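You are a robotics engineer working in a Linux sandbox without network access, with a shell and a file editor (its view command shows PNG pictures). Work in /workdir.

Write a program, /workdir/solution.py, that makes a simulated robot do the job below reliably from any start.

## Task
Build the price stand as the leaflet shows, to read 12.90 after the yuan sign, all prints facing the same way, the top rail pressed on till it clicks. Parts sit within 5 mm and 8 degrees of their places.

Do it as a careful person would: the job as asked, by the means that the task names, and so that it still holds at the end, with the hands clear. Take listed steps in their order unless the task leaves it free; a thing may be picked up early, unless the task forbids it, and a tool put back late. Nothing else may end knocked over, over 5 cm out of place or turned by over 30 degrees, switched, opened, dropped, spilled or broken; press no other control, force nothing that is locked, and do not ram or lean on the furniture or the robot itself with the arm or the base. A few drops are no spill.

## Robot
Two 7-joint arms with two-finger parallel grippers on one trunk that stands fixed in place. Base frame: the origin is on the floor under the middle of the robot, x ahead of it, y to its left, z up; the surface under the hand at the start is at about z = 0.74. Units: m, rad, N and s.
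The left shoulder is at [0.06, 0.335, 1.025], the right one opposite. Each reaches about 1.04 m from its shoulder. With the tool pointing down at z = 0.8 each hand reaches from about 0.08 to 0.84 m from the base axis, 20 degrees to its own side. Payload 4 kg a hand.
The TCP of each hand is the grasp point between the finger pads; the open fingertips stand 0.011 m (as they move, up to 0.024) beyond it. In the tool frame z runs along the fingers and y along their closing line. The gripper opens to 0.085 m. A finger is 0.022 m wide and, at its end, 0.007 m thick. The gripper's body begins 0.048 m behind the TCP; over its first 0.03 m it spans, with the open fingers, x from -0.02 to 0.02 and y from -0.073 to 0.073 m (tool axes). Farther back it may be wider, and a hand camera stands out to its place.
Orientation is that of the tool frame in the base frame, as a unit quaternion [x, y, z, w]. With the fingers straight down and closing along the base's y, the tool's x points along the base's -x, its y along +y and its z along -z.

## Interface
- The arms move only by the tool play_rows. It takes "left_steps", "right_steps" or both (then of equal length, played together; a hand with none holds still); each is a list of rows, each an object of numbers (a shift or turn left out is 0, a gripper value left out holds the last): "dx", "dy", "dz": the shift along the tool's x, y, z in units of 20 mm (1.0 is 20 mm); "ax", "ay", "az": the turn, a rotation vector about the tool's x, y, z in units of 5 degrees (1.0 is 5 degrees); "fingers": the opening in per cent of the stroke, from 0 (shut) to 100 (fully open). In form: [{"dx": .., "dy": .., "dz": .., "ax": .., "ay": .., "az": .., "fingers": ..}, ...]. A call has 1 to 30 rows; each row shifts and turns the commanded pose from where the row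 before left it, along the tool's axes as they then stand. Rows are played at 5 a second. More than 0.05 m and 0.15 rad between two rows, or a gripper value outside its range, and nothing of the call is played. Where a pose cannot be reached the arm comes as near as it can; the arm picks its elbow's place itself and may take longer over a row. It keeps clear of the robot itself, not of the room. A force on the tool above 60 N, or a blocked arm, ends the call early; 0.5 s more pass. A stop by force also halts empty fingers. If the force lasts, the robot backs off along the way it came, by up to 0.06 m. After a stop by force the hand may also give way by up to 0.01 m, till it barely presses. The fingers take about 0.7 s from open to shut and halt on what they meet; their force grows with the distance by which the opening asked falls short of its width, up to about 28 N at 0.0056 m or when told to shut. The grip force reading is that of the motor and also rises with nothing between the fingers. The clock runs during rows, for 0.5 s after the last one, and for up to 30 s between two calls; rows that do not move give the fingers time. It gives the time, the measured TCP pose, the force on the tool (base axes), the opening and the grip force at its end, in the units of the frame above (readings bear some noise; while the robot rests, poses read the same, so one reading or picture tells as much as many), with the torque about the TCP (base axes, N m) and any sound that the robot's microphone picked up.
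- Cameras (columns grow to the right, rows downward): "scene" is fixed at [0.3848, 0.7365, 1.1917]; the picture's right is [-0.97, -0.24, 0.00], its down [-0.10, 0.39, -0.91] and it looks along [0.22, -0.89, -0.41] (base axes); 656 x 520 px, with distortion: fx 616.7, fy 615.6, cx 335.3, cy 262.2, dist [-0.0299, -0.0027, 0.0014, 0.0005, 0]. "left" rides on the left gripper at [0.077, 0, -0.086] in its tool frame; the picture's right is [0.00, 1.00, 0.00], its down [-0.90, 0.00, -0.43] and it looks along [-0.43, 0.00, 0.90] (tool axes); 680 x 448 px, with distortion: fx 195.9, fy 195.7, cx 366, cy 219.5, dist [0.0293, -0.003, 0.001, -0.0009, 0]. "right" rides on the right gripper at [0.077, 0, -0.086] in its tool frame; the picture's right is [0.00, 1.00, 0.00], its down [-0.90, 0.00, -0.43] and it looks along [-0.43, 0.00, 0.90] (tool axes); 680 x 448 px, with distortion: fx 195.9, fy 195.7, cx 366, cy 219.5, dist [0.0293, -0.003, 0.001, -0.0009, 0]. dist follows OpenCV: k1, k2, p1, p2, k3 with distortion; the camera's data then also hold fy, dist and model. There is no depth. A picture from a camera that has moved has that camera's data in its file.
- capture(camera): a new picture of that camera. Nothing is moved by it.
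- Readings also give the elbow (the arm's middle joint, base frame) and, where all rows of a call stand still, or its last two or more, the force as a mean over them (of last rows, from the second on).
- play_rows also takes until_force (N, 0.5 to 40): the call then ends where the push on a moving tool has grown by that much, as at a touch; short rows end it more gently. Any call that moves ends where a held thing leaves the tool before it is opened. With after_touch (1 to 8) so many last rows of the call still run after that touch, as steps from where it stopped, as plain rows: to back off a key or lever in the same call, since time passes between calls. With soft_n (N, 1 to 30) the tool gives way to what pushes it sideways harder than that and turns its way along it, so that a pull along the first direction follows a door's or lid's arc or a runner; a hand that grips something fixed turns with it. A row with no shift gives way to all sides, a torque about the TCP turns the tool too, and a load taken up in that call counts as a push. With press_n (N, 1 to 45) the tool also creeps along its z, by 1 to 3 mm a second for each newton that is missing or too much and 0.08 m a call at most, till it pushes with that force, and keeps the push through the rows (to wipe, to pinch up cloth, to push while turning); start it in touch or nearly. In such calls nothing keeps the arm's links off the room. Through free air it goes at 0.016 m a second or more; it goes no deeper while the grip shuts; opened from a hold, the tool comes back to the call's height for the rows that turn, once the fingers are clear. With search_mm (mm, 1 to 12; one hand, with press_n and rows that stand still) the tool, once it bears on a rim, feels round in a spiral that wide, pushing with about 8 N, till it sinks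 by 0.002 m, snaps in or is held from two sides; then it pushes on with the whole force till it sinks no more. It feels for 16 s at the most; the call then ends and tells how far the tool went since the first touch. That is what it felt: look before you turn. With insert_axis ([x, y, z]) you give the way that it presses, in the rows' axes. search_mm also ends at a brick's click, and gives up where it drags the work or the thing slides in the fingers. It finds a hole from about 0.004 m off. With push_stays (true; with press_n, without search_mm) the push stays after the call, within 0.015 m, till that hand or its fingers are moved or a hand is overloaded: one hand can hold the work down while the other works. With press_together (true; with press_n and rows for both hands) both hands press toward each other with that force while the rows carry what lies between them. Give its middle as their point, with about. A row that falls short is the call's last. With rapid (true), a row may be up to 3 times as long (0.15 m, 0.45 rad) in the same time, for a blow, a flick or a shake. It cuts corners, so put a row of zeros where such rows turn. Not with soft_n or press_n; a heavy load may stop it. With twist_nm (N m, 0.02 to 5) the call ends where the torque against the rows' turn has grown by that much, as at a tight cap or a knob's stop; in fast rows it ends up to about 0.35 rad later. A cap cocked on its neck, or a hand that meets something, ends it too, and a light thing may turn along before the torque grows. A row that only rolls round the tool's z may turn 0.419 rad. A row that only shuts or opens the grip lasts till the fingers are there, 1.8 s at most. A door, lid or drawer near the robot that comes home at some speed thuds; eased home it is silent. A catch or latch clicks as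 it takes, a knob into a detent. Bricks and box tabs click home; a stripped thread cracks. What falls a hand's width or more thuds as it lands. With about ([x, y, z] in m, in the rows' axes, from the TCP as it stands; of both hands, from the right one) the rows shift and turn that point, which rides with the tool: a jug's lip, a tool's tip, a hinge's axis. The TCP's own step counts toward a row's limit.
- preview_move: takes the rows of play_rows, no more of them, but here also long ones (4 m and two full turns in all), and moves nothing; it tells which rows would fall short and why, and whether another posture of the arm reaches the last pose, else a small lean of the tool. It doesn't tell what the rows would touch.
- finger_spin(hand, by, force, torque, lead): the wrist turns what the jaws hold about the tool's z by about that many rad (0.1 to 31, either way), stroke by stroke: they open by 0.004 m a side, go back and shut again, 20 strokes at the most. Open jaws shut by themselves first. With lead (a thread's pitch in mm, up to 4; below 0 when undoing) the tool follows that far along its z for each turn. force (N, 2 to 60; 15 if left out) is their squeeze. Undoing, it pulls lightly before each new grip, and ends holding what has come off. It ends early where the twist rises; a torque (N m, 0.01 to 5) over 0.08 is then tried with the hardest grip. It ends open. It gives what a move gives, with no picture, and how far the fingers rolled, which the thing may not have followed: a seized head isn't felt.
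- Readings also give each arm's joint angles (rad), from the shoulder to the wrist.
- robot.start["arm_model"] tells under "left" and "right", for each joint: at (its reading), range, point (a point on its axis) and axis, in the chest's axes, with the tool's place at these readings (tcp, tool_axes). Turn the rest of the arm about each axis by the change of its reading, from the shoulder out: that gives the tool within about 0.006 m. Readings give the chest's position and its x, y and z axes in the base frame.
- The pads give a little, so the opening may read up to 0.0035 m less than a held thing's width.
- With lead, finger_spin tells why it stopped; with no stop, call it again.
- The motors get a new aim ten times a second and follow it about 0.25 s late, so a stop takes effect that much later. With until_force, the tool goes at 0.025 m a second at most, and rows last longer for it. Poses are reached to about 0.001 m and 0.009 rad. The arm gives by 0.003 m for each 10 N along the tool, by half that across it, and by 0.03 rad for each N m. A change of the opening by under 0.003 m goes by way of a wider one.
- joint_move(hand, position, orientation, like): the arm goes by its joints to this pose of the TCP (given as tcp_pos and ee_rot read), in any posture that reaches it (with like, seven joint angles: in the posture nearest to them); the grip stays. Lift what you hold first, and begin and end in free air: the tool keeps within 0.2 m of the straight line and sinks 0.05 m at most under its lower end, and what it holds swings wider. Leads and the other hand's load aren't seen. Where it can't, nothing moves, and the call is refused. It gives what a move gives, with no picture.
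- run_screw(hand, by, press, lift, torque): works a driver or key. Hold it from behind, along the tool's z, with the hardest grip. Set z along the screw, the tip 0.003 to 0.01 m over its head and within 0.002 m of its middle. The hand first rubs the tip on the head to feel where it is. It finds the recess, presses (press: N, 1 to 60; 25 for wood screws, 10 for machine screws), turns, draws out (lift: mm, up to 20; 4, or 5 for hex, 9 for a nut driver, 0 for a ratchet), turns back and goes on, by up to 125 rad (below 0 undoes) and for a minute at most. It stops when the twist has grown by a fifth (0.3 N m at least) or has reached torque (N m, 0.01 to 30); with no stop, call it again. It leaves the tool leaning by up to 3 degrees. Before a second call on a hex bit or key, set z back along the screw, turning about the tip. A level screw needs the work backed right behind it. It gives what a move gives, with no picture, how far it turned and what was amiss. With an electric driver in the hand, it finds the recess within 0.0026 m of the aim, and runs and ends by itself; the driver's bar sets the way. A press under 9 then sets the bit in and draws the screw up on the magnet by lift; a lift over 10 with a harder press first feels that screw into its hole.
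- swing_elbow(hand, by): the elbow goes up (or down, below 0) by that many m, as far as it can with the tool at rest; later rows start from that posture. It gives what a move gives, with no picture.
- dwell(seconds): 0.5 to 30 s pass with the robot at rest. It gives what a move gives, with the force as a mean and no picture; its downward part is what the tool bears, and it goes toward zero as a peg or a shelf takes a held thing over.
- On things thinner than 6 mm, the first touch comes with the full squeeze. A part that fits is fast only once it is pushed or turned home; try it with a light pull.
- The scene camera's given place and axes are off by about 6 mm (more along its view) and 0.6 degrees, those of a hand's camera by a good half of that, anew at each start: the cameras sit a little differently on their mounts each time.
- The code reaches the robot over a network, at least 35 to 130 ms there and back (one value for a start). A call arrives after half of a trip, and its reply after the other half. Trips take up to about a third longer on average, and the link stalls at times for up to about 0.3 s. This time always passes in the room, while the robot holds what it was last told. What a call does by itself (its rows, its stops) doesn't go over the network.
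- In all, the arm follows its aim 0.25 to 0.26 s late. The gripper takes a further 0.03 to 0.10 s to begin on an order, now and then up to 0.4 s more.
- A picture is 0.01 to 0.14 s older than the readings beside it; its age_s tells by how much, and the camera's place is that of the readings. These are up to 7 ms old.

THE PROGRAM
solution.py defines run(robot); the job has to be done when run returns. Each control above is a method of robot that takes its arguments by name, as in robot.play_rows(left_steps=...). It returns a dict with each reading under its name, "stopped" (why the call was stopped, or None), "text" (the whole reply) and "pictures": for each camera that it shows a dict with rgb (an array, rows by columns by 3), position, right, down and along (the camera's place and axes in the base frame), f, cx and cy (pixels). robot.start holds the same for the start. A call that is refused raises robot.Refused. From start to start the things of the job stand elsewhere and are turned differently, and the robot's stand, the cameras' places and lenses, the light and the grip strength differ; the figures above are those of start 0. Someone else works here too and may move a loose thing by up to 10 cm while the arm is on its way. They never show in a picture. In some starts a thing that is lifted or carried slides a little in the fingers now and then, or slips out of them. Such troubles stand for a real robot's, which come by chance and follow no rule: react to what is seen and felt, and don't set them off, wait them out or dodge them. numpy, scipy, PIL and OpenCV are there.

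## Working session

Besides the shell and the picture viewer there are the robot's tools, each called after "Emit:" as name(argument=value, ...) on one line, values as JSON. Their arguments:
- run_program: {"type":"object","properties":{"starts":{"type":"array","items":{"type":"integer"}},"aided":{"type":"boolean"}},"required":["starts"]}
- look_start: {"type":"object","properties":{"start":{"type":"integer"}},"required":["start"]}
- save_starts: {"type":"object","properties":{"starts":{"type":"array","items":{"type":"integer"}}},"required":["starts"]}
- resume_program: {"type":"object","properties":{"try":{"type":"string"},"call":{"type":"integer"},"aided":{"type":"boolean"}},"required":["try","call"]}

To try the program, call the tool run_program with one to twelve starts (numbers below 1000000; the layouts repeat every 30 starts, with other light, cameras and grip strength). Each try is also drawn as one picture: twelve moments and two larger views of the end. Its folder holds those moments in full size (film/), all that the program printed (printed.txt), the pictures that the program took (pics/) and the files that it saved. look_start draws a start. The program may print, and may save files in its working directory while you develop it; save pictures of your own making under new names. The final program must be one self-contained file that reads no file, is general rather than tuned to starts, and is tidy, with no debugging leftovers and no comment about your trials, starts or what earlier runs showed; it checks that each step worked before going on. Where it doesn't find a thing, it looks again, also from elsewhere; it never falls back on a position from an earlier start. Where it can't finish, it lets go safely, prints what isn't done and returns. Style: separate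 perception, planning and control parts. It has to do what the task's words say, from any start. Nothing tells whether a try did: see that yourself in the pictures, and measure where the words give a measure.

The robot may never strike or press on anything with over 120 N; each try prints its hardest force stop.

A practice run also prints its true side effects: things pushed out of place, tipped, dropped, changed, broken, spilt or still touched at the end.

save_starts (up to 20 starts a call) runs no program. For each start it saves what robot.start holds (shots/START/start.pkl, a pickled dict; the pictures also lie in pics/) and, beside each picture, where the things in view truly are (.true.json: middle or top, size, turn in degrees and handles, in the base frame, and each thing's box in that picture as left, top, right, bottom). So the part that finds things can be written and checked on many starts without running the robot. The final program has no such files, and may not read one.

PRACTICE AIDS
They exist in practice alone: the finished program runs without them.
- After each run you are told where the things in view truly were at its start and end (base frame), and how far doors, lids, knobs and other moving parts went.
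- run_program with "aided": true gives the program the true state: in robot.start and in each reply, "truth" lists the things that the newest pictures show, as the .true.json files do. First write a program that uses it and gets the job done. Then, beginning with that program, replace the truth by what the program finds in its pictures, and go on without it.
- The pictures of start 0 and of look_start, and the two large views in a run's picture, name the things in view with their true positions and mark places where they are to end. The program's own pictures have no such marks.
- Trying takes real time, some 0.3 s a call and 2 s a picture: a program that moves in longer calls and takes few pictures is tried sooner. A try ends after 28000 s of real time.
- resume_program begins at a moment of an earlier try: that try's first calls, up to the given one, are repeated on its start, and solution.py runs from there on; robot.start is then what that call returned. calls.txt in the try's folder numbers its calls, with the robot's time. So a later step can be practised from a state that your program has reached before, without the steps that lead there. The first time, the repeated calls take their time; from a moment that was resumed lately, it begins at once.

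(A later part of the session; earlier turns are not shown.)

```bash
cd /workdir; cat src/5_control*
```

```text
# ======================================================================================
# Control
# ======================================================================================

ELBOW_UP = [0.0, 0.5, -0.3, 1.5, 0.15, 1.15, 1.5]
ROW_KEYS = ("dx", "dy", "dz", "ax", "ay", "az")
ROW_UNITS = np.repeat([0.02, np.radians(5)], 3)


class Setback(Exception):
    """A step didn't go as planned; the scene says how things stand now."""

    def __init__(self, reason, stuck=None):
        super().__init__(reason)
        self.stuck = stuck  # the arm that needs a fresh posture


class Rig:
    """The link to the robot, and both arms."""

    def __init__(self, robot, scene):
        self.robot, self.scene, self.readings = robot, scene, robot.start
        self.heard_click = False
        self.arms = {side: Arm(self, side) for side in SIDE}

    def call(self, control, **arguments):
        try:
            self.readings = getattr(self.robot, control)(**arguments)
        except self.robot.Refused as refusal:
            raise Setback(f"{control} was refused: {refusal}") from refusal
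        heard = [line for line in self.readings["text"].splitlines() if line.startswith("heard")]
        self.heard_click |= any("snap" in line or "click" in line for line in heard)
        for arm in self.arms.values():
            arm.update()
        for arm in self.arms.values():
            arm.check_load()
        return self.readings["stopped"]

    def look(self, *arms):
        """A new view from each of these arms' cameras."""
        views = []
        for arm in arms:
            picture = self.robot.capture(camera=arm.side)["pictures"][arm.side]
            axes = [picture[axis] for axis in ("right", "down", "along")]
            tool = frame(nearest_rotation(axes), picture["position"]) @ inv(MOUNT)
            arm.offsets.append(tool[:3, 3] - arm.reading[:3, 3])
            arm.update()
            tools = {arm.side: tool, arm.other.side: arm.other.offset @ arm.other.reading}
            hands = {s: (hand_body(self.scene.hands[s].opening), tools[s]) for s in SIDE}
            views.append(View(arm.side, picture, hands, self.scene))
        return views


class Arm:
    """Moves one hand, and keeps the scene's record of it up to date."""

    def __init__(self, rig, side):
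        self.rig, self.scene, self.side = rig, rig.scene, side
        self.offsets = []  # of the camera's given place from the pose that is read
        start = rig.robot.start
        chest = frame(nearest_rotation(start["chest axes"]), start["chest position"])
        self.hand = self.scene.hands[side] = Hand(side, Chain(start["arm_model"][side], chest))
        self.update()

    def read(self, what):
        return self.rig.readings[f"{self.side}_{what}"]

    @property
    def other(self):
        return self.rig.arms[other_side(self.side)]

    @property
    def reading(self):
        return frame(Rotation.from_quat(self.read("ee_rot")).as_matrix(), self.read("tcp_pos"))

    @property
    def offset(self):
        return shift(*np.median(self.offsets, axis=0)) if self.offsets else EYE

    @property
    def pose(self):
        return self.scene.errors[self.side, "arm"] @ self.offset @ self.reading

    def update(self):
        hand = self.hand
        hand.pose, hand.opening = self.pose, self.read("gripper_width")
        hand.angles = np.array(self.read("joint angles"))
        if hand.load:
            self.scene.poses[hand.load] = hand.pose @ inv(hand.grip.pose)

    def check_load(self):
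        name = self.hand.load
        if name and self.hand.opening < max(1.5 * MM, self.hand.grip.width - 7 * MM):
            self.hand.load = None
            self.scene.forget(name)
            raise Setback(f"the {name} left the fingers")

    # ---- Short moves ----

    def play(self, rows, **options):
        """Plays rows. Says whether they were stopped, which only a guard may do."""
        stopped = self.rig.call("play_rows", **{f"{self.side}_steps": rows}, **options)
        if stopped and not options:
            raise Setback(f"the {self.side} arm was stopped: {stopped}", self)
        return bool(stopped)

    def follow(self, poses, step=0.04, opening=None, **options):
        """Goes through poses in straight lines. Says whether a guard stopped it."""
        aims = [self.pose]
        for goal in poses:
            start, whole = aims[-1], untwist(inv(aims[-1]) @ goal)
            count = int(max(norm(whole[:3]) / step, norm(whole[3:]) / 0.145)) + 1
            aims += [start @ twist(whole * (k + 1) / count) for k in range(count)]
        steps = [untwist(inv(a) @ b) / ROW_UNITS for a, b in zip(aims, aims[1:])]
        rows = [dict(zip(ROW_KEYS, values.tolist())) for values in steps]
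        if opening is not None:
            rows[0]["fingers"] = min(100.0, 100 * opening / STROKE)
        size = 30 if options else 14
        for first in range(0, len(rows), size):
            if self.play(rows[first : first + size], **options):
                return True
            distance, angle = gap(self.pose, aims[min(first + size, len(rows))])
            if not options and (distance > 0.016 or angle > 6):
                raise Setback(f"the {self.side} arm fell short", self)
        return False

    def settle(self, goal):
        """Goes to a pose nearby as exactly as the arm can."""
        self.follow([goal], step=0.01)
        for _ in range(4):
            error = self.pose[:3, 3] - goal[:3, 3]
            if norm(error[:2]) < 0.6 * MM and abs(error[2]) < MM and gap(self.pose, goal)[1] < 0.4:
                break
            self.follow([shift(z=2 * MM) @ goal, goal])

    def lift(self, height, step=0.008):
        self.follow([shift(z=height) @ self.pose], step)

    def back_off(self, distance):
        self.follow([self.pose @ shift(z=-distance)], step=0.015)

    def press(self, force, rows, **options):
        """Pushes straight down for the time of some rows."""
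        down = (-self.pose[2, :3]).tolist()
        self.play([{}] * rows, press_n=force, insert_axis=down, **options)

    # ---- Long moves ----

    def go(self, goal, opening=None):
        """Goes to a pose over whatever is in the way. Says whether there was a way."""
        widest = max(self.hand.opening, opening or 0)
        poses = route(self.scene, replace(self.hand, opening=widest), goal)
        if poses is None:
            return False
        if poses[0, 2, 3] > self.pose[2, 3] + 3 * MM:
            self.follow(poses[:1], step=0.025)
        self.follow([*poses[2:-1:2], poses[-1]], opening=opening)
        sag = SHOULDER[2] + elbow_and_wrist(self.side, self.pose)[0][2] - self.read("elbow")[2]
        if sag > 0.02:
            self.rig.call("swing_elbow", hand=self.side, by=sag - 5 * MM)
        if poses[-1, 2, 3] > goal[2, 3] + MM:
            self.follow([goal], step=0.025)
        return True

    def go_past(self, goal, opening=None):
        """As go, but if need be after the other hand has made room."""
        return self.go(goal, opening) or (self.other.make_room() and self.go(goal, opening))

    def go_first(self, choices, goal_of=lambda choice: choice, opening=None):
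        """Goes to the first of some choices to which there is a way. Gives that choice."""
        for choice in itertools.islice(choices, 8):
            if self.go_past(goal_of(choice), opening):
                return choice
        raise Setback(f"the {self.side} hand finds no way", self)

    def park(self):
        """Takes the hand out of the way. Says whether that changed anything."""
        goal = park_pose(self.side)
        return gap(self.pose, goal)[0] > 0.02 and self.go(goal)

    def make_room(self):
        return not self.hand.load and self.park()

    def home(self):
        """Goes by the joints from high up to the park pose, with the elbow up."""
        goal = park_pose(self.side)
        pose = {
            "position": goal[:3, 3].tolist(),
            "orientation": Rotation.from_matrix(goal[:3, :3]).as_quat().tolist(),
        }
        self.rig.call("joint_move", hand=self.side, like=ELBOW_UP, **pose)

    def free_itself(self):
        """Gets out of a posture from which the arm can't go on."""
        with suppress(Setback):
            self.park()
        if gap(self.pose, park_pose(self.side))[0] > 0.05:
            inward = shift(min(0, 0.55 - self.pose[0, 3]) / 2, 0, 1.12 - self.pose[2, 3])
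            with suppress(Setback):
                self.follow([shift(z=0.06) @ self.pose, inward @ self.pose], step=0.02)
        self.home()

    # ---- The fingers ----

    def set_fingers(self, opening):
        self.play([{"fingers": min(100.0, 100 * opening / STROKE)}])

    def close_on(self, name, grasp):
        """Comes in to a grasp from just behind it, shuts the fingers and checks the width."""
        grip, tool = grasp.grip, grasp.tool(self.scene.poses[name])
        on_edges = abs(grip.pose[1, 2]) > 0.9
        self.settle(tool @ shift(z=-30 * MM))
        if on_edges:
            touched = self.follow([tool @ shift(z=-3 * MM)], until_force=4)
            touched = touched or self.follow([tool @ shift(z=4 * MM)], step=MM, until_force=2.5)
        else:
            touched = self.follow([tool], step=0.005, until_force=5)
        if carry(inv(tool), self.pose[:3, 3])[2] < -4 * MM:
            self.back_off(30 * MM)
            raise Setback(f"the fingers met something on the way to the {name}")
        if touched:
            self.back_off(finger_reach(grip.width) - finger_reach(grasp.opening) + 0.5 * MM)
        self.set_fingers(0)
        if not max(1.5 * MM, grip.width - 3.5 * MM) < self.hand.opening < grip.width + 2.5 * MM:
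            self.set_fingers(grasp.opening)
            self.back_off(30 * MM)
            raise Setback(f"the fingers didn't close on the {name} as they should")
        slide = carry(inv(tool), self.pose[:3, 3]) * [1, 0, 1]
        self.hand.load, self.scene.rests[name] = name, self.scene.poses[name]
        self.hand.grip = self.hand.first_grip = replace(grip, pose=grip.pose @ shift(*slide))
        self.update()

    def let_go(self, spare=12 * MM):
        """Opens the fingers a little and draws them back."""
        self.hand.load = None
        self.set_fingers(self.hand.grip.width + spare)
        self.back_off(APPROACH)
```

```bash
cd /workdir; cat src/6_job*; cat dev/hooks.py dev/drop.py
```

```text
# ======================================================================================
# The job
# ======================================================================================

STEPS = ("foot", *SEATS)


class Scout:
    """Takes the cameras to where they are needed, and keeps the scene true to what they see."""

    def __init__(self, rig):
        self.rig, self.scene, self.arms = rig, rig.scene, rig.arms
        self.posts = {}  # for each hand, from where it last watched the stand

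    def survey(self, second_round):
        """Views of the whole table by both hands, as far as they can get to their poses."""
        views = []
        for side, arm in self.arms.items():
            arm.other.park()
            for pose in survey_poses(side, second_round):
                with suppress(Setback):
                    if not arm.hand.load and arm.go(pose, STROKE):
                        views += self.rig.look(arm)
        return views

    def look_round(self, target, distance, count, but=()):
        """Views of a point from several sides, by the nearer hand as far as it can."""
        free = [arm for arm in self.arms.values() if not arm.hand.load]
        free.sort(key=lambda arm: norm(arm.pose[:3, 3] - target) - 2 * SIDE[arm.side] * target[1])
        views = []
        for arm in [arm for arm in free for _ in range(count)]:
            merit = fresh_angle(views, target)
            with suppress(Setback):
                arm.go_first(viewpoints(self.scene, arm.hand, target, distance, merit, but), opening=0)
                views += self.rig.look(arm)
            if len(views) == count:
                break
        return views

    def find_everything(self):
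        scene, views = self.scene, self.survey(False)
        for attempt in range(3):
            missing = take_stock(scene, views)
            for arm in self.arms.values():
                arm.update()
            if not missing:
                return
            views += self.survey(True) if attempt == 0 else []
            for name in [name for name in missing if name in scene.poses][:3]:
                views += self.look_round(scene.middle(name), 0.2, 2, but=[name])
        raise Setback(f"not found: {', '.join(missing)}")

    def find_again(self, name):
        """Looks for a part that fell or was moved: near its last place, then everywhere."""
        scene, kind, last = self.scene, KINDS[name], self.scene.lost[name]
        for arm in self.arms.values():
            if arm.hand.load:
                arm.park()
        near = np.r_[carry(last, kind.body.middle)[:2], TABLE + 0.03]
        area = np.repeat(near[:2], 2) + [-0.3, 0.3, -0.3, 0.3]
        usual = [last] + ([scene.seat(name)] if is_in_turn(scene, name) else [])
        usual += [scene.fixtures[f"holder of {name}"][1]] if name in HOLDERS else []
        views, tried = [], []
        for attempt in range(3):
            views += self.survey(attempt == 2) if attempt else self.look_round(near, 0.27, 3)
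            found = locate(scene, views, name, usual, TABLE_AREA if attempt else area)
            for pose, share in found[:2]:
                middle = carry(pose, kind.body.middle)
                if share > 0.25 and all(norm(middle - other) > 0.01 for other in tried):
                    tried.append(middle)
                    if self.study(name, pose):
                        return
        raise Setback(f"the {name} isn't to be seen")

    def study(self, name, rough):
        """Looks closely at where a part seems to be. Says whether it is there."""
        scene, kind = self.scene, KINDS[name]
        scene.move(name, rough)
        middle = scene.middle(name)
        views = self.look_round(middle, 0.14 + 0.7 * kind.body.radius, 3, but=[name])
        scene.forget(name)
        area = np.repeat(middle[:2], 2) + [-0.08, 0.08, -0.08, 0.08]
        pose, _ = locate(scene, views, name, [rough], area)[0]
        same, lead = unmoved(scene, views, name, pose), np.inf
        pose, lead = right_way_round(scene, views, name, pose, rough) if same is None else (same, lead)
        if support(scene, views, name, pose) < 0.5:
            return False
        scene.move(name, pose)
        scene.leads[name] = lead
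        return True

    def confirm(self, views, name, loose, anew=False):
        """Refits a part at rest; if it has moved, it counts as lost."""
        scene, before = self.scene, self.scene.poses[name]
        guess = slid(scene, views, name, before) if anew else before
        pose, share = best_fit(scene, views, name, [guess], loose)
        distance, angle = gap(pose, before)
        if share < SURE or distance > 5 * MM or angle > 6:
            scene.forget(name)
            raise Setback(f"the {name} isn't where it was")
        scene.move(name, pose)

    def check_seat(self, views, name):
        """Finds where a part has come to rest that was left in its seat."""
        scene = self.scene
        guesses = [scene.poses[name], scene.nearest_seat(name, scene.poses[name])]
        pose, share = best_fit(scene, views, name, guesses, SEATED)
        if share < SURE:
            scene.forget(name)
            raise Setback(f"the {name} isn't to be seen in its seat")
        scene.move(name, pose)

    def inspect(self):
        """Looks round the finished stand. Gives the parts that are seen not to be in place."""
        scene, amiss = self.scene, []
        views = self.look_round(scene.middle("cassette"), 0.25, 3, but=KINDS)
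        for name in STEPS:
            loose = resting_slack(name, EYE) if name == "foot" else SEATED
            scene.move(name, best_fit(scene, views, name, [scene.poses[name]], loose)[0])
            hit, total = tally(scene, views, name, scene.poses[name])
            if hit < SURE * total - 4 or (name in SEATS and scene.seating(name) == "out"):
                amiss.append(name)
        return amiss

    def watch_stand(self, arm):
        """Puts a hand where its camera sees the stand while the other works on it."""
        post = inv(self.scene.poses["foot"]) @ arm.pose
        if arm.side not in self.posts or gap(post, self.posts[arm.side])[0] > 0.015:
            arm.go_first(watch_posts(self.scene, arm.hand), opening=0)
            self.posts[arm.side] = inv(self.scene.poses["foot"]) @ arm.pose

    def show(self, arm):
        """Shows the held part's hidden face to the other camera, to see which way up it is."""
        scene, hand, name = self.scene, arm.hand, arm.hand.load
        arm.go_first(showings(scene, hand))
        facing = 8 * arm.pose[:3, 2]
        poses = viewpoints(scene, arm.other.hand, scene.middle(name), 0.19, lambda ways: ways @ facing, [name])
        arm.other.go_first(poses, opening=0)
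        views = self.rig.look(arm, arm.other)
        measure_load(scene, views, hand)
        pose, scene.leads[name] = right_way_round(scene, views, name, scene.poses[name])
        hand.grip = hand.first_grip = replace(hand.grip, pose=inv(pose) @ arm.pose)
        arm.update()
        arm.other.park()


class Builder:
    """Goes through the leaflet's steps."""

    def __init__(self, robot):
        self.scene = Scene()
        self.rig = Rig(robot, self.scene)
        self.scout = Scout(self.rig)
        self.arms = self.rig.arms
        self.tamps = dict.fromkeys(SEATS, 0)
        self.pulls = 0

    # ---- Handling ----

    def holder_of(self, name):
        return next((arm for arm in self.arms.values() if arm.hand.load == name), None)

    def is_latched(self, name):
        return name == "top rail" and self.rig.heard_click

    def take_hold(self, name, extra=lambda side, tool: 0.0):
        """Grips a part at rest. Gives the arm that holds it."""
        scene = self.scene
        for grasp in itertools.islice(grasps(scene, name, extra), 6):
            arm = self.arms[grasp.side]
            if is_in_turn(scene, name) and seat_options(scene, arm.side, name, grasp.grip):
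                self.scout.watch_stand(arm.other)
            else:
                arm.other.park()
            if arm.go_past(grasp.tool(scene.poses[name]) @ shift(z=-APPROACH), grasp.opening):
                break
        else:
            scene.forget(name)
            raise Setback(f"there is no free grip on the {name}")
        loose = 0.3 * resting_slack(name, scene.poses[name])
        self.scout.confirm(self.rig.look(arm), name, loose, anew=True)
        try:
            arm.close_on(name, grasp)
        except Setback:
            scene.forget(name)
            raise
        return arm

    def pick_up(self, name):
        arm = self.take_hold(name)
        arm.lift(30 * MM)
        return arm

    def set_down(self, arm, zones):
        """Puts the held part on the open table."""
        name, stands = arm.hand.load, can_stand(self.scene, arm.hand.load)
        arm.other.make_room()
        places = free_places(self.scene, arm.hand, zones)
        tool = arm.go_first(places, lambda tool: shift(z=HOVER) @ tool)
        arm.follow([shift(z=-4 * MM) @ tool], step=0.002, until_force=3)
        arm.let_go()
        if not stands:
            self.scene.forget(name)

    def hand_over(self, giver):
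        """Passes a part held by its edges to the other hand, which takes it by the top."""
        scene, name, taker = self.scene, giver.hand.load, giver.other
        taker.park()
        if not scene.is_oriented(name):
            self.scout.show(giver)
        _, grasp = giver.go_first(meetings(scene, giver.hand), lambda meeting: meeting[0])
        if not taker.go(grasp.tool(scene.poses[name]) @ shift(z=-0.08), grasp.opening):
            raise Setback("the hands can't meet", taker)
        measure_load(scene, self.rig.look(giver, taker), giver.hand)
        taker.follow([grasp.tool(scene.poses[name]) @ shift(z=-APPROACH)], step=0.015)
        measure_load(scene, self.rig.look(giver, taker), giver.hand)
        taker.close_on(name, grasp)
        giver.let_go(8 * MM)
        giver.back_off(30 * MM)
        giver.park()

    def line_up(self, arm):
        """Brings the held part just over its seat, by both cameras. Gives the seat's turn."""
        scene, hand, name = self.scene, arm.hand, arm.hand.load
        self.scout.watch_stand(arm.other)
        twins = [twin for _, twin in seat_options(scene, arm.side, name, hand.grip)]
        twin = arm.go_first(twins, lambda twin: over_seat(scene, hand, twin, HOVER))
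        for attempt in range(4):
            views = self.rig.look(arm, arm.other)
            self.scout.confirm(views, "foot", slack(2, 2, 0.5, 0.05, 0.05, 1), anew=attempt == 0)
            if SEATS[name][0] != "foot":
                self.scout.confirm(views, SEATS[name][0], slack(0.5, 0.5, 0.5, 0.5, 0.3, 1))
            measure_load(scene, views, hand, anew=attempt == 0)
            goal = over_seat(scene, hand, twin, 5 * MM)
            error, angle = (arm.pose - goal)[:3, 3], gap(arm.pose, goal)[1]
            if angle > 7 or norm(error[:2]) > 15 * MM:
                raise Setback(f"the {name} has shifted in the fingers")
            if norm(error[:2]) < 0.8 * MM and abs(error[2]) < 3 * MM and angle < 1:
                break
            arm.settle(goal)
        return twin

    def insert(self, arm):
        """Pushes the held part into its seat and lets go of it."""
        scene, hand, name = self.scene, arm.hand, arm.hand.load
        kind, twin = KINDS[name], self.line_up(arm)
        mouth = over_seat(scene, hand, twin, 0)
        if arm.follow([shift(z=-5 * MM) @ mouth], step=0.002, until_force=4):
            arm.press(5, 6, soft_n=2)
        if arm.pose[2, 3] > mouth[2, 3] - 3 * MM:
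            arm.press(kind.push, 5, search_mm=4)
        arm.press(kind.push, int(8 + 300 * kind.depth), soft_n=2)
        if scene.seating(name) == "out":
            measure_load(scene, self.rig.look(arm, arm.other), hand, anew=False)
        if scene.seating(name) == "out" and not self.is_latched(name):
            arm.lift(15 * MM)
            raise Setback(f"the {name} didn't go in")
        arm.let_go()
        self.scout.check_seat(self.rig.look(arm, arm.other), name)

    def tamp(self, name):
        """Presses a part that stands in its seat home with the shut fingertips."""
        scene, kind = self.scene, KINDS[name]
        self.tamps[name] += 1
        side, tool = tamping_pose(scene, name)
        arm = self.arms[side]
        self.scout.watch_stand(arm.other)
        arm.go_first([shift(z=0.02) @ tool], opening=0)
        arm.settle(shift(z=4 * MM) @ tool)
        arm.follow([shift(z=-3 * MM) @ tool], step=0.002, until_force=3)
        arm.press(kind.push * (1 + self.tamps[name] / 2), 15, soft_n=2)
        arm.back_off(APPROACH)
        self.scout.check_seat(self.rig.look(arm, arm.other), name)

    # ---- Steps ----

    def place_foot(self):
        """Works toward a free foot where both hands can build on it. Says whether it is so."""
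        scene = self.scene
        way = pull_to_site(scene) if self.pulls < 3 and "pole" not in scene.seated else np.zeros(3)
        zones = building_zones(scene.poses["foot"], way)
        arm = self.holder_of("top rail")
        if "cassette" not in scene.seated and (arm or room([scene.body("top rail")], zones) < 5 * MM):
            self.set_down(arm or self.pick_up("top rail"), zones)
        elif way.any():
            arm = self.take_hold("foot", lambda _, tool: -2 * abs(tool[:3, 1] @ unit(way)))
            self.pulls += 1
            centred = np.array([np.clip(way[0], -abs(way[1]), abs(way[1])), way[1], 0])
            foot, stops = scene.poses["foot"], [shift(*step) @ arm.pose for step in (centred, way)]
            arm.follow(stops, step=0.005, until_force=28)
            arm.let_go(20 * MM)
            drawn, scene.poses["foot"] = stood("foot", scene.poses["foot"]), foot
            if not self.scout.study("foot", drawn):
                raise Setback("the foot isn't where it was drawn to")
        else:
            return True
        return False

    def fit_part(self, name):
        """Takes a part one stage nearer to its seat. Says whether it is seated."""
        scene, arm = self.scene, self.holder_of(name)
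        if arm is None:
            state = scene.seating(name)
            silent = name == "top rail" and not self.is_latched(name)
            if state != "out" and (state == "high" or silent) and self.tamps[name] < 2:
                self.tamp(name)
                return False
            if state == "home" or self.is_latched(name):
                return True
            if is_upright(scene.poses[name]) and not scene.is_oriented(name):
                if not self.scout.study(name, scene.poses[name]):
                    raise Setback(f"the {name} isn't where it was")
            arm, self.tamps[name] = self.pick_up(name), 0
        if seat_options(scene, arm.side, name, arm.hand.grip):
            self.insert(arm)
        elif can_stand(scene, name) or not any(meetings(scene, arm.hand)):
            self.set_down(arm, building_zones(scene.poses["foot"], np.zeros(3)))
        else:
            self.hand_over(arm)
        return False

    def do_step(self, name):
        """Works on one of the leaflet's steps until it is done."""
        reason = "too many tries"
        for _ in range(14):
            try:
                for lost in sorted(self.scene.lost, key=list(KINDS).index):
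                    self.scout.find_again(lost)
                if self.place_foot() and (name == "foot" or self.fit_part(name)):
                    self.scene.seated.append(name)
                    self.scene.move(name, self.scene.poses[name])
                    return
            except Setback as setback:
                reason = setback
                with suppress(Setback):
                    self.rig.call("dwell", seconds=1)
                    if setback.stuck:
                        setback.stuck.free_itself()
        raise Setback(f"{name}: {reason}")

    def build(self):
        for arm in self.arms.values():
            arm.home()
        self.scout.find_everything()
        for name in STEPS:
            self.rig.heard_click &= "top rail" in self.scene.seated
            self.do_step(name)
        for name in self.scout.inspect():
            self.scene.seated.remove(name)
            if name not in ("name plate", "star"):
                raise Setback(f"the {name} has left its seat")
            self.scene.forget(name)
            self.do_step(name)
        if not self.is_latched("top rail"):
            raise Setback("the top rail wasn't heard to click")

    def stand_down(self):
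        """Puts down what is still held and takes the hands away."""
        for arm in self.arms.values():
            with suppress(Setback):
                if arm.hand.load:
                    self.set_down(arm, [])
            with suppress(Setback):
                arm.park()


def run(robot):
    builder = Builder(robot)
    try:
        builder.build()
        print("The price stand is built.")
    except Setback as setback:
        left = [name for name in STEPS if name not in builder.scene.seated]
        print(f"Stopped ({setback}). Not done: {', '.join(left) or 'the last check'}.")
    finally:
        builder.stand_down()


# ---------------- development logging (not in the final file) ----------------
import warnings; warnings.simplefilter('ignore', UserWarning)
import pickle, time, traceback, copy
np.set_printoptions(suppress=True, linewidth=200, precision=4)
_LOG = open('log.txt', 'w'); _SHOTS = []; _ST = {'d': 0, 'rig': None, 'truth': {}}
_TRUE = {'price stand foot':'foot','square pole':'pole','figure cassette':'cassette','yuan sign tile':'tile yuan','figure one tile':'tile 1','figure two tile':'tile 2','figure nine tile':'tile 9','figure nought tile':'tile 0','sale star':'star','name plate':'name plate','top rail':'top rail','figure five tile':'tile 5','figure seven tile':'tile 7'}
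def _log(*a): print('%6.1f' % (_ST['rig'].readings['clock'] if _ST['rig'] else 0), '  ' * _ST['d'], *a, file=_LOG, flush=True)
def _p(p): return '(%.1f %.1f %.1f|%.1f %.1f %.1f)' % tuple(np.r_[p[:3, 3] * 1000, Rotation.from_matrix(p[:3, :3]).as_euler('xyz', degrees=True)])
def _s(a):
    if isinstance(a, np.ndarray): return _p(a) if a.shape == (4, 4) else str(a.round(3)) if a.size < 7 else 'arr'
    if isinstance(a, Arm): return a.side
    if isinstance(a, Grasp): return 'grasp(%s w%.0f o%.0f %s)' % (a.side, a.grip.width * 1000, a.opening * 1000, _p(a.grip.pose))
    if isinstance(a, (float, np.floating)): return '%.3f' % a
    if isinstance(a, (str, int, bool, np.bool_)): return str(a)
    if isinstance(a, tuple): return ' '.join(map(_s, a))
    return ''
def _terr(n):
    t = _ST['truth'].get(n); sc = _ST['rig'].scene
    if t is None or n not in sc.poses: return ''
    return 'ERR %s %.1f' % (((carry(sc.poses[n], KINDS[n].body.middle) - t['centre']) * 1000).round(1), wrap(heading(sc.poses[n][:3, 0]) - t['yaw']))
def _wrap(cls, name):
    f = getattr(cls, name)
    def g(self, *a, **k):
        _log(name, getattr(self, 'side', ''), *map(_s, a)); _ST['d'] += 1
        try: return f(self, *a, **k)
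        except Setback as e:
            if not hasattr(e, 'told'): e.told = 1; _log('SETBACK', e)
            raise
        finally: _ST['d'] -= 1
    setattr(cls, name, g)
for _n in 'take_hold set_down hand_over insert tamp do_step stand_down'.split(): _wrap(Builder, _n)
for _n in 'find_again study show survey'.split(): _wrap(Scout, _n)
for _n in 'close_on free_itself'.split(): _wrap(Arm, _n)
_call = Rig.call
def _c(self, control, **k):
    _ST['rig'] = self
    try: return _call(self, control, **k)
    finally:
        r = self.readings; extra = [l[:130] for l in r['text'].split('\n') if l and not l.startswith(('hardest', 'stops so', 'left_', 'right_', 'chest', 'clock')) and 'changed by as much' not in l and 'joints allow' not in l]
        side = k.get('hand') or ('left' if 'left_steps' in k else 'right'); o = {a: b for a, b in k.items() if a in ('press_n', 'until_force', 'search_mm')}
        if extra or o or control == 'swing_elbow': _log('.', control[:5], side, o, (self.arms[side].pose[:3, 3] * 1000).round(1), r[side + '_gripper_width'], r[side + '_wrist_force'], r[side + '_elbow'] if control == 'swing_elbow' else '', extra)
Rig.call = _c
_look = Rig.look
def _l(self, *arms):
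    cap = self.robot.capture; got = []
    class R:
        def __getattr__(s, n): return getattr(rob, n)
        def capture(s, **k):
            r = cap(**k); got.append(r); return r
    rob = self.robot; self.robot = R()
    try: V = _look(self, *arms)
    finally: self.robot = rob
    _ST['truth'] = {}
    for v, r in zip(V, got):
        T = {_TRUE.get(t['name']): t for t in r.get('truth') or []}; _ST['truth'].update(T)
        pic = dict(r['pictures'][v.side]); v.index = len(_SHOTS)
        _SHOTS.append(dict(side=v.side, picture=pic, hands={s: (self.arms[s].hand.opening, p) for s, (b, p) in v.readings.items()}, truth=T, poses=dict(self.scene.poses), errors=dict(self.scene.errors), seated=list(self.scene.seated), clock=self.readings['clock'], fixtures={n: (b.corners, p) for n, (b, p) in self.scene.fixtures.items()}, grips={s: (h.load, h.grip and (h.grip.pose, h.grip.width, h.first_grip.pose), h.pose) for s, h in self.scene.hands.items()}))
    return V
Rig.look = _l
_go = Arm.go
def _g(self, goal, opening=None):
    try: ok = _go(self, goal, opening)
    except Setback: _log('go FAILED', self.side, _p(goal), 'at', _p(self.pose), self.read('joint angles')); raise
    _log('go' if ok else 'NO WAY', self.side, (coordinates(goal) * [1000, 1000, 1000, 57.3, 57.3, 57.3]).round(), *(['j67', np.degrees(self.read('joint angles')[5:]).round(), 'ey', self.read('elbow')[1]] if ok else []))
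    return ok
Arm.go = _g
_bf = best_fit; _last = []
def best_fit(scene, views, name, guesses, loose):
    r = _bf(scene, views, name, guesses, loose); _last[:] = [r]; return r
_cf = Scout.confirm
def _f(self, views, name, loose, **k):
    old = self.scene.poses[name]
    try: _cf(self, views, name, loose, **k)
    finally: _log('confirm', name, [v.index for v in views], 'sup %.2f' % _last[0][1], 'moved', _p(inv(old) @ _last[0][0]), _terr(name))
Scout.confirm = _f
_cs = Scout.check_seat
def _f2(self, views, name):
    try: _cs(self, views, name)
    finally: _log('check_seat', name, [v.index for v in views], 'sup %.2f' % _last[0][1], *(['off seat', _p(inv(self.scene.nearest_seat(name, self.scene.poses[name])) @ self.scene.poses[name]), self.scene.seating(name), _terr(name)] if name in self.scene.poses else []))
Scout.check_seat = _f2
_in = Scout.inspect
def _i(self):
    r = _in(self); sc = self.scene
    _log('inspect', r, len(_SHOTS), *['%s %s' % (n[-4:], (carry(inv(sc.seat(n)), sc.aligned(n, sc.poses[n])[:3, 3]) * 1000).round(0)) for n in SEATS]); return r
Scout.inspect = _i
_ml = measure_load
def measure_load(scene, views, hand, **k):
    old = hand.grip.pose; r = _ml(scene, views, hand, **k)
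    _log('load', hand.load, [v.index for v in views], 'sup %.2f' % r, 'slid', _p(hand.first_grip.pose @ inv(hand.grip.pose)), _terr(hand.load), 'off seat', _p(inv(scene.nearest_seat(hand.load, scene.poses[hand.load])) @ scene.poses[hand.load]) if len(views) > 1 else '')
    return r
_rw = right_way_round
def right_way_round(scene, views, name, pose, *a, **k):
    r = _rw(scene, views, name, pose, *a, **k); _log('way round', name, [v.index for v in views][-4:], _p(r[0]), 'lead %.1f' % r[1], 'sup %.2f' % support(scene, views, name, r[0])); return r
_ts = take_stock
def take_stock(scene, views):
    r = _ts(scene, views); _ST['truth'] = {n: t for s in _SHOTS for n, t in s['truth'].items()}
    _log('stock', r, *[_p(e) for e in scene.errors.values()])
    for n, p in scene.poses.items(): _log('   ', n, _p(p), '%.2f' % support(scene, views, n, p), _terr(n))
    return r
_run = run
def run(robot):
    try: _run(robot)
    except Exception: _log(traceback.format_exc()); print(traceback.format_exc()[-400:])
    finally: pickle.dump(_SHOTS, open('shots.pkl', 'wb'))

# ---------------- development only: lets go of parts in transit, to exercise the recovery ----------------
_DROPS = {n: 1 for n in SEATS}; _D = {'rng': None, 'on': False}
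_lu = Builder.line_up
def _lu2(self, arm):
    if _D['rng'] is None: _D['rng'] = np.random.default_rng(int(abs(self.rig.robot.start['left_wrist_force'][0]) * 10 + self.rig.robot.start['pictures']['left']['rgb'][::7, ::7].sum()))
    self.scout.watch_stand(arm.other); _D['on'] = arm if _DROPS[arm.hand.load] else False
    try: return _lu(self, arm)
    finally: _D['on'] = False
Builder.line_up = _lu2
_fo = Arm.follow
def _fo2(self, poses, *a, **k):
    if _D['on'] is self and len(poses) > 2:
        _D['on'] = False; n = self.hand.load; _DROPS[n] -= 1; cut = _D['rng'].integers(1, len(poses)); _log('DROP', n, cut, len(poses), _p(poses[cut]))
        _fo(self, poses[:cut], *a, **k)
        st = untwist(inv(self.pose) @ poses[cut]) / ROW_UNITS / 3; row = dict(zip(ROW_KEYS, st.tolist()))
        w = self.hand.grip.width; self.hand.load = None; self.scene.forget(n)
        self.play([{**row, 'fingers': min(100, 100 * (w + .012) / STROKE)}, row, row]); self.set_fingers(0)
        raise Setback(f'the {n} left the fingers')
    return _fo(self, poses, *a, **k)
Arm.follow = _fo2
```

```bash
cd /workdir; sed -n 238,285p src/3_perception.py; cat dev/lib.py dev/t27.py dev/dry.py dev/fake.py dev/sum.sh; python3 -c "import mujoco; print(mujoco.__version__)"
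```

```text
    beside = np.isinf(first_hit(body.planes_at(laid), 10 * Z, points - 10 * Z))
    air = beside & (away > 4 * MM) & (away < 14 * MM)
    return laid, points[away < 0][:count], points[air][:count]


def search(kind, views, bodies, area, count, fallen=False):
    """The likeliest rough poses of a part within an area (x0, x1, y0, y1)."""
    rng = np.random.default_rng(0)
    field = ColourField(kind.look, views, bodies)
    found = []
    for rest in RESTS if fallen else RESTS[:1]:
        laid, solid, air = probes(kind, rest, rng)
        points = np.r_[solid, air]

        def rate(states):
            turns = Rotation.from_euler("xyz", states[:, 3:]).as_matrix()
            values = field(points @ turns.transpose(0, 2, 1) + states[:, None, :3])
            inside, outside = np.hsplit(values, [len(solid)])
            return (inside**2).mean(1) - (outside**6).mean(1) - 0.3 * norm(states[:, 3:5], axis=1)

        states = seed_states(field, solid, area, FLOORS if fallen else kind.floors, rng)
        size = norm(solid[:, :2], axis=1).max()
        steps = slack(10, 10, 3 * fallen, 8 * fallen, 8 * fallen, 0.55 / max(size, 0.02))
        states, scores = climb(rate, states, steps, size, 3 * count + 12, rng)
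        for state, score in zip(states, scores):
            pose = frame(Rotation.from_euler("xyz", state[3:]).as_matrix(), state[:3])
            found.append((score, pose @ laid))
    found.sort(key=lambda pair: -pair[0])
    poses = np.array([pose for score, pose in found if score > 0.1]).reshape(-1, 4, 4)
    return list(poses[apart(footprints(kind.body, poses), 0.015, count)])


def footprints(body, poses):
    """For poses of a body, numbers that are alike where it fills about the same room."""
    axes = poses[:, :3, :3] * (body.high - body.low) / 2
    extents = axes @ axes.transpose(0, 2, 1) / body.radius / 2
    return np.c_[(poses @ shift(*body.middle))[:, :3, 3], extents.reshape(-1, 9)]


def seed_states(field, solid, area, floors, rng, tries=60000, count=2000):
    """Random places and headings that put some point of the part on its colour."""
    anchors = solid[rng.integers(len(solid), size=tries)]
    spots = np.c_[rng.uniform(area[::2], area[1::2], (tries, 2)), rng.choice(floors, tries)]
    values = field((spots + anchors * Z).reshape(-1, 100, 3)).ravel() ** 4 + 1e-9
    picks = rng.choice(tries, count, p=values / values.sum())
    angles = np.c_[np.zeros((count, 2)), rng.uniform(-np.pi, np.pi, count)]
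    places = spots[picks] - Rotation.from_rotvec(angles).apply(anchors[picks] * (X + Y))
    return np.c_[places, angles]
import glob,sys,pickle,time
sys.path.insert(0,'/workdir/dev')
for _f in sorted(glob.glob('/workdir/src/[1-9]_*.py')): exec(compile(open(_f).read(),_f,'exec'))
from show import sheet
np.set_printoptions(suppress=True,linewidth=200,precision=4)
TRUE={'price stand foot':'foot','square pole':'pole','figure cassette':'cassette','yuan sign tile':'tile yuan','figure one tile':'tile 1','figure two tile':'tile 2','figure nine tile':'tile 9','figure nought tile':'tile 0','sale star':'star','name plate':'name plate','top rail':'top rail','figure five tile':'tile 5','figure seven tile':'tile 7'}
def tpose(t): return shift(t['centre'][0],t['centre'][1],t['foot_top_z'][0])@turn('z',t['yaw'])
def camT(s):
    U,_,V=np.linalg.svd(np.c_[s['right'],s['down'],s['along']]); return frame(U@V,s['position'])
def mkview(s,scene,given=False):
    r=s['read']; hands={h:(hand_body(r[h+'_gripper_width']),frame(Rotation.from_quat(r[h+'_ee_rot']).as_matrix(),r[h+'_tcp_pos'])) for h in SIDE}
    if given: hands[s['cam']]=(hands[s['cam']][0],camT(s)@inv(MOUNT))
    v=View(s['cam'],s,hands,scene); v.raw=s['rgb']; return v
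def draw(v,poses,sc=2,edges=True,rows=448):
    im=cv2.resize(v.raw[:rows],None,fx=sc,fy=sc,interpolation=cv2.INTER_CUBIC)
    for n,p in poses.items():
        n=n.split('#')[0]
        P,N,o,w=match_edges(v,KINDS[n],p,v.scene.bodies(but=[n]),2)
        for q,e in zip(((v.project(P)[0]+.5)*sc-.5).round().astype(int),o): cv2.circle(im,tuple(map(int,q)),0 if sc<2 else 1,(0,255,0) if abs(e)<.8 else (255,0,255),-1)
    return im
def show6(p): return np.r_[p[:3,3]*1000,Rotation.from_matrix(p[:3,:3]).as_euler('xyz',degrees=True)].round(1)
def calibrated(run):
    import os
    S=pickle.load(open(f'/workdir/runs/015_start{run}/shots.pkl','rb'))
    T={TRUE[t['name']]:tpose(t) for s in S[:14] for t in s['truth'] if t['name'] in TRUE}
    scene=Scene(); V=[mkview(s,scene,True) for s in S if s['cam']!='scene']; scene.poses=dict(T); scene.fixtures=[(b,T[n],'grey') for n,b in HOLDERS.items()]
    f=f'/workdir/dev/cal{run}.pkl'
    if not os.path.exists(f):
        scene.poses|=fit(scene,V[:7 if run=='120' else 14],{n:(p,STANDING*(.02 if n not in ('foot','top rail') else 1)) for n,p in T.items() if n not in('pole','name plate','star')},(10,8,6,4,3,2,2),True)
        pickle.dump((scene.errors,scene.poses),open(f,'wb'))
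    scene.errors,scene.poses=pickle.load(open(f,'rb'))
    return S,scene,V
def ortho(v,M,plane,lim,res=.2,off=0.,bodies=()):
    a=np.arange(lim[0],lim[1],res);b=np.arange(lim[3],lim[2],-res);A,B=np.meshgrid(a,b);O=A*0+off
    P=np.stack({'xy':(A,B,O),'xz':(A,O,B),'yz':(O,A,B)}[plane],-1)/1000
    im=cv2.remap(v.raw,v.project(carry(M,P))[0].astype(np.float32),None,cv2.INTER_CUBIC)
    k={'xy':2,'xz':1,'yz':0}[plane]; e=carry(inv(M),v.pose[:3,3])*1000
    for body in bodies:
        q=body.points*1000; q=e+(q-e)*((off-e[k])/(q[:,k]-e[k]))[:,None]; q=np.delete(q,k,1)
        for x,y in q: cv2.circle(im,(int((x-lim[0])/res),int((lim[3]-y)/res)),1,(0,255,255),-1)
    return im
def shots(run):
    return pickle.load(open(sorted(glob.glob(f'/workdir/runs/*_start{run}/shots.pkl'))[-1],'rb'))
def hview(s,scene):
    v=View(s['side'],s['picture'],{h:(hand_body(o),p) for h,(o,p) in s['hands'].items()},scene); v.raw=s['picture']['rgb']; return v
def truths(S): return {n:tpose(t) for s in S for n,t in s['truth'].items() if n}
SURVEYS=[210,223,222,219,220,224,212,232,213,217,237,239]
def restore(S,k):
    s=S[k]; sc=Scene(); sc.poses=dict(s['poses']); sc.errors=dict(s['errors']); sc.seated=list(s['seated'])
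    sc.fixtures={n:(_fb(c),p) for n,(c,p) in s['fixtures'].items()}
    for h,(load,g,pose) in s['grips'].items():
        sc.hands[h]=Hand(h,None,None,pose,s['hands'][h][0],load,g and Grip(g[0],g[1],0),g and Grip(g[2],g[1],0))
    return sc
_FB={}
def _fb(c):
    if c.tobytes() not in _FB: _FB[c.tobytes()]=Body(c,.03)
    return _FB[c.tobytes()]
def crop(v,poses,point,half=60,sc=3):
    im=draw(v,poses,sc); u,w=((v.project(np.array(point)[None])[0][0]+.5)*sc).astype(int); h=half*sc
    return cv2.copyMakeBorder(im,h,h,h,h,0)[max(w,0):w+2*h,max(u,0):u+2*h].copy()
exec(open('/workdir/dev/lib.py').read())
ims=[]
for st,ks in ((335,(0,6,14,15,16,22)),(331,(1,5,7,11,12,13)),(302,(2,7,9,29,30,31))):
  S=shots(st)
  for k in ks:
    sc=restore(S,max(k,10)); v=hview(S[k],sc); n='foot'
    T=[s['truth']['foot'] for s in S[k:k+3]+S[k::-1] if 'foot' in s['truth']][0]
    p,_=best_fit(sc,[v],n,[tpose(T)],resting_slack(n,EYE))
    im=ortho(v,p,'xy',(-100,100,-70,80),.7,24.)
    ims.append((255*(im/255.)**.55).astype(np.uint8))
sheet(ims,'/workdir/v/a.png',6,1)
# kinematic dry run of the whole job with perfect perception
exec(open('/workdir/dev/lib.py').read()); exec(open('/workdir/dev/fake.py').read())
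from truths import truth
BASE={'pole':(.555,.17),'name plate':(.555,.29),'cassette':(.74,.26),'tile 9':(.55,-.14),'tile 5':(.55,-.2),'tile yuan':(.55,-.26),'tile 0':(.625,-.14),'tile 2':(.625,-.2),'tile 7':(.625,-.26),'tile 1':(.7,-.14),'star':(.7005,-.245)}
def layout(k):
    T=truth(k); d=np.array(T['square pole']['centre'][:2])-BASE['pole']
    P={n:shift(*(d+xy),RACK)@turn('z',-90) for n,xy in BASE.items()}
    P['foot']=tpose(T['price stand foot']); P['top rail']=tpose(T['top rail']); return P
LOG=[]
def dry(k,hook=None):
    LOG.clear(); rob=Fake(); b=Builder(rob); sc=b.scene; P=layout(k)
    def stock(): sc.poses=dict(P); _add_fixtures(sc); sc.fixtures['leaflet']=leaflet_body(-220,220),shift(P['cassette'][0,3]+(0 if k==2 else .06),P['cassette'][1,3]-(.36 if k==2 else .27),TABLE); hook and hook(b,'stock')
    b.scout.find_everything=lambda:(b.scout.survey(False),stock())
    b.rig.look=lambda *a:[type('V',(),{'pose':x.pose@MOUNT}) for x in a]
    b.scout.confirm=lambda *a,**k:None
    b.scout.inspect=lambda:b.scout.look_round(sc.middle("cassette"),.25,3,KINDS) and []
    def cs(v,n): hook and hook(b,n)
    b.scout.check_seat=cs
    globals()['measure_load']=lambda *a,**k:1; globals()['unmoved']=lambda *a:None
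    globals()['right_way_round']=lambda s,v,n,p,*a,**k:(p,5)
    globals()['locate']=lambda s,v,n,g,a:[(g[0],1)]
    globals()['support']=lambda *a:1
    co=Arm.close_on
    for a in b.arms.values():
        def close(n,g,a=a): rob.held=lambda h:g.grip.width; LOG.append('%s:%s%d/%d'%(n,a.side[0],g.grip.width*1000,lean_of(g.tool(sc.poses[n])))); co(a,n,g)
        a.close_on=close
        def press(f,r,a=a,**k):
            if a.hand.load:
                d=sc.poses[a.hand.load][2,3]-sc.nearest_seat(a.hand.load,sc.poses[a.hand.load])[2,3]; a.follow([shift(z=-d)@a.pose],.005); b.rig.heard_click=True
        a.press=press
    init=Setback.__init__
    def ini(s,r,st=None): LOG.append('!!'+r); init(s,r,st)
    Setback.__init__=ini; t=time.time()
    try: b.build(); ok=True
    except Setback as e: ok=False
    b.stand_down(); Setback.__init__=init
    return ok,rob,b,time.time()-t
if __name__=='__main__':
  for k in map(int,sys.argv[1:]):
    ok,rob,b,t=dry(k)
    print(k,ok,'clock %.0f cpu %.0f elbow-wall %.2f'%(rob.t,t,rob.min_elbow-(layout(k)['pole'][1,3]-.75)),' '.join(l for l in LOG if not (l.startswith('tile') and l.endswith('r5/0')) and l not in('name plate:l4/0','pole:l16/0','star:r4/0'))[:400],flush=True)
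# kinematic stand-in for the robot (no contacts, no pictures)
START=pickle.load(open('/workdir/shots/0/start.pkl','rb'))
class FChain:
    def __init__(s,m):
        s.at=np.array(m['at']); s.axis=unit(np.array(m['axis'])); s.point=np.array(m['point'])+[0,0,1.0247]; s.range=np.array(m['range'])
        U,_,W=np.linalg.svd(np.array(m['tool_axes']).T); s.tool=frame(U@W,np.array(m['tcp'])+[0,0,1.0247])
    def fk(s,q):
        T=EYE; A=[];Pn=[]
        R=Rotation.from_rotvec(s.axis*(q-s.at)[:,None]).as_matrix()
        for k in range(7):
            A.append(T[:3,:3]@s.axis[k]); Pn.append(carry(T,s.point[k])); T=T@frame(R[k],s.point[k]-R[k]@s.point[k])
        T=T@s.tool; A=np.array(A);Pn=np.array(Pn)
        return T,np.r_[np.cross(A,T[:3,3]-Pn).T,A.T],Pn[3]
    def ik(s,q,goal,n=3,w=np.ones(7)):
        for _ in range(n):
            T,J,_=s.fk(q); e=np.r_[goal[:3,3]-T[:3,3],Rotation.from_matrix(goal[:3,:3]@T[:3,:3].T).as_rotvec()]
            Jw=J*w; q=np.clip(q+w*(Jw.T@np.linalg.solve(Jw@Jw.T+1e-5*np.eye(6),e)),*s.range.T)
        return q
class Fake:
    class Refused(Exception): pass
    def __init__(s):
        s.ch={h:FChain(START['arm_model'][h]) for h in SIDE}; s.q={h:s.ch[h].at.copy() for h in SIDE}; s.aim={h:s.ch[h].tool for h in SIDE}; s.w={h:.085 for h in SIDE}; s.t=0; s.min_elbow=0; s.held=lambda h:0; s.start=s.read()
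    def read(s,text=''):
        r={'stopped':None,'text':text,'clock':s.t,'arm_model':START['arm_model'],'chest axes':np.eye(3),'chest position':[0,0,1.0247]}
        for h in SIDE:
            T,_,e=s.ch[h].fk(s.q[h]); r|={h+'_tcp_pos':T[:3,3],h+'_ee_rot':Rotation.from_matrix(T[:3,:3]).as_quat(),h+'_gripper_width':s.w[h],h+'_joint angles':s.q[h].copy(),h+'_elbow':e.round(3),h+'_wrist_force':[0,0,0]}
        return r
    def play_rows(s,left_steps=None,right_steps=None,**k):
        for h,rows in (('left',left_steps),('right',right_steps)):
            for r in rows or []:
                st=np.array([r.get(x,0) for x in ROW_KEYS])*ROW_UNITS; assert norm(st[:3])<=.05 and norm(st[3:])<=.15
                if st.any():
                    s.q[h]=s.ch[h].ik(s.q[h],s.aim[h]@twist(st/2),1); s.aim[h]=s.aim[h]@twist(st); s.q[h]=s.ch[h].ik(s.q[h],s.aim[h],2)
                    T,_,e=s.ch[h].fk(s.q[h]); s.min_elbow=min(s.min_elbow,e[1])
                    if gap(T,s.aim[h])[0]>.005 or gap(T,s.aim[h])[1]>2: s.aim[h]=T; return s.read(h+' hand out of reach')
                if 'fingers' in r: s.w[h]=r['fingers']*STROKE/100 or s.held(h)
                s.t+=.2
        s.t+=.6; return s.read()
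    def joint_move(s,hand,position,orientation,like):
        s.aim[hand]=frame(Rotation.from_quat(orientation).as_matrix(),position); q=np.array(like,float)
        for _ in range(30): q=q+np.clip(s.ch[hand].ik(q,s.aim[hand],1)-q,-.2,.2)
        s.q[hand]=q; return s.read()
    def swing_elbow(s,hand,by):
        c=s.ch[hand]; z=c.fk(s.q[hand])[2][2]
        for _ in range(60):
            T,J,e=c.fk(s.q[hand]); n=np.linalg.svd(J)[2][-1]*.02
            q=max((s.q[hand]+n,s.q[hand]-n),key=lambda q:c.fk(q)[2][2]); q=c.ik(q,s.aim[hand],1)
            if c.fk(q)[2][2]<=e[2] or e[2]>z+by: break
            s.q[hand]=q
        return s.read()
    def dwell(s,seconds): return s.read()
#!/bin/sh
# brief story of runs: dev/sum.sh 020
for d in /workdir/runs/$1_start$2*; do echo "== $d $(tail -1 $d/printed.txt | cut -c1-100)"
grep -E "DROP|SETBACK|find_again|hand_over|tamp |set_down|show |left the tool|leant|heard: [^s]|Traceback|Error|free_itself|stock \['|study " $d/log.txt | sed -E 's/ +/ /g; s/; the commanded pose.*//; s/\. play_ (left|right) \{[^}]*\} \[[^]]*\] [0-9.]+ \[[^]]*\]/\1/; s/ \([-0-9 .|]*\)//g' | cut -c1-130 | tr '\n' ';' | fold -w 4000; echo; done
3.10.0
```

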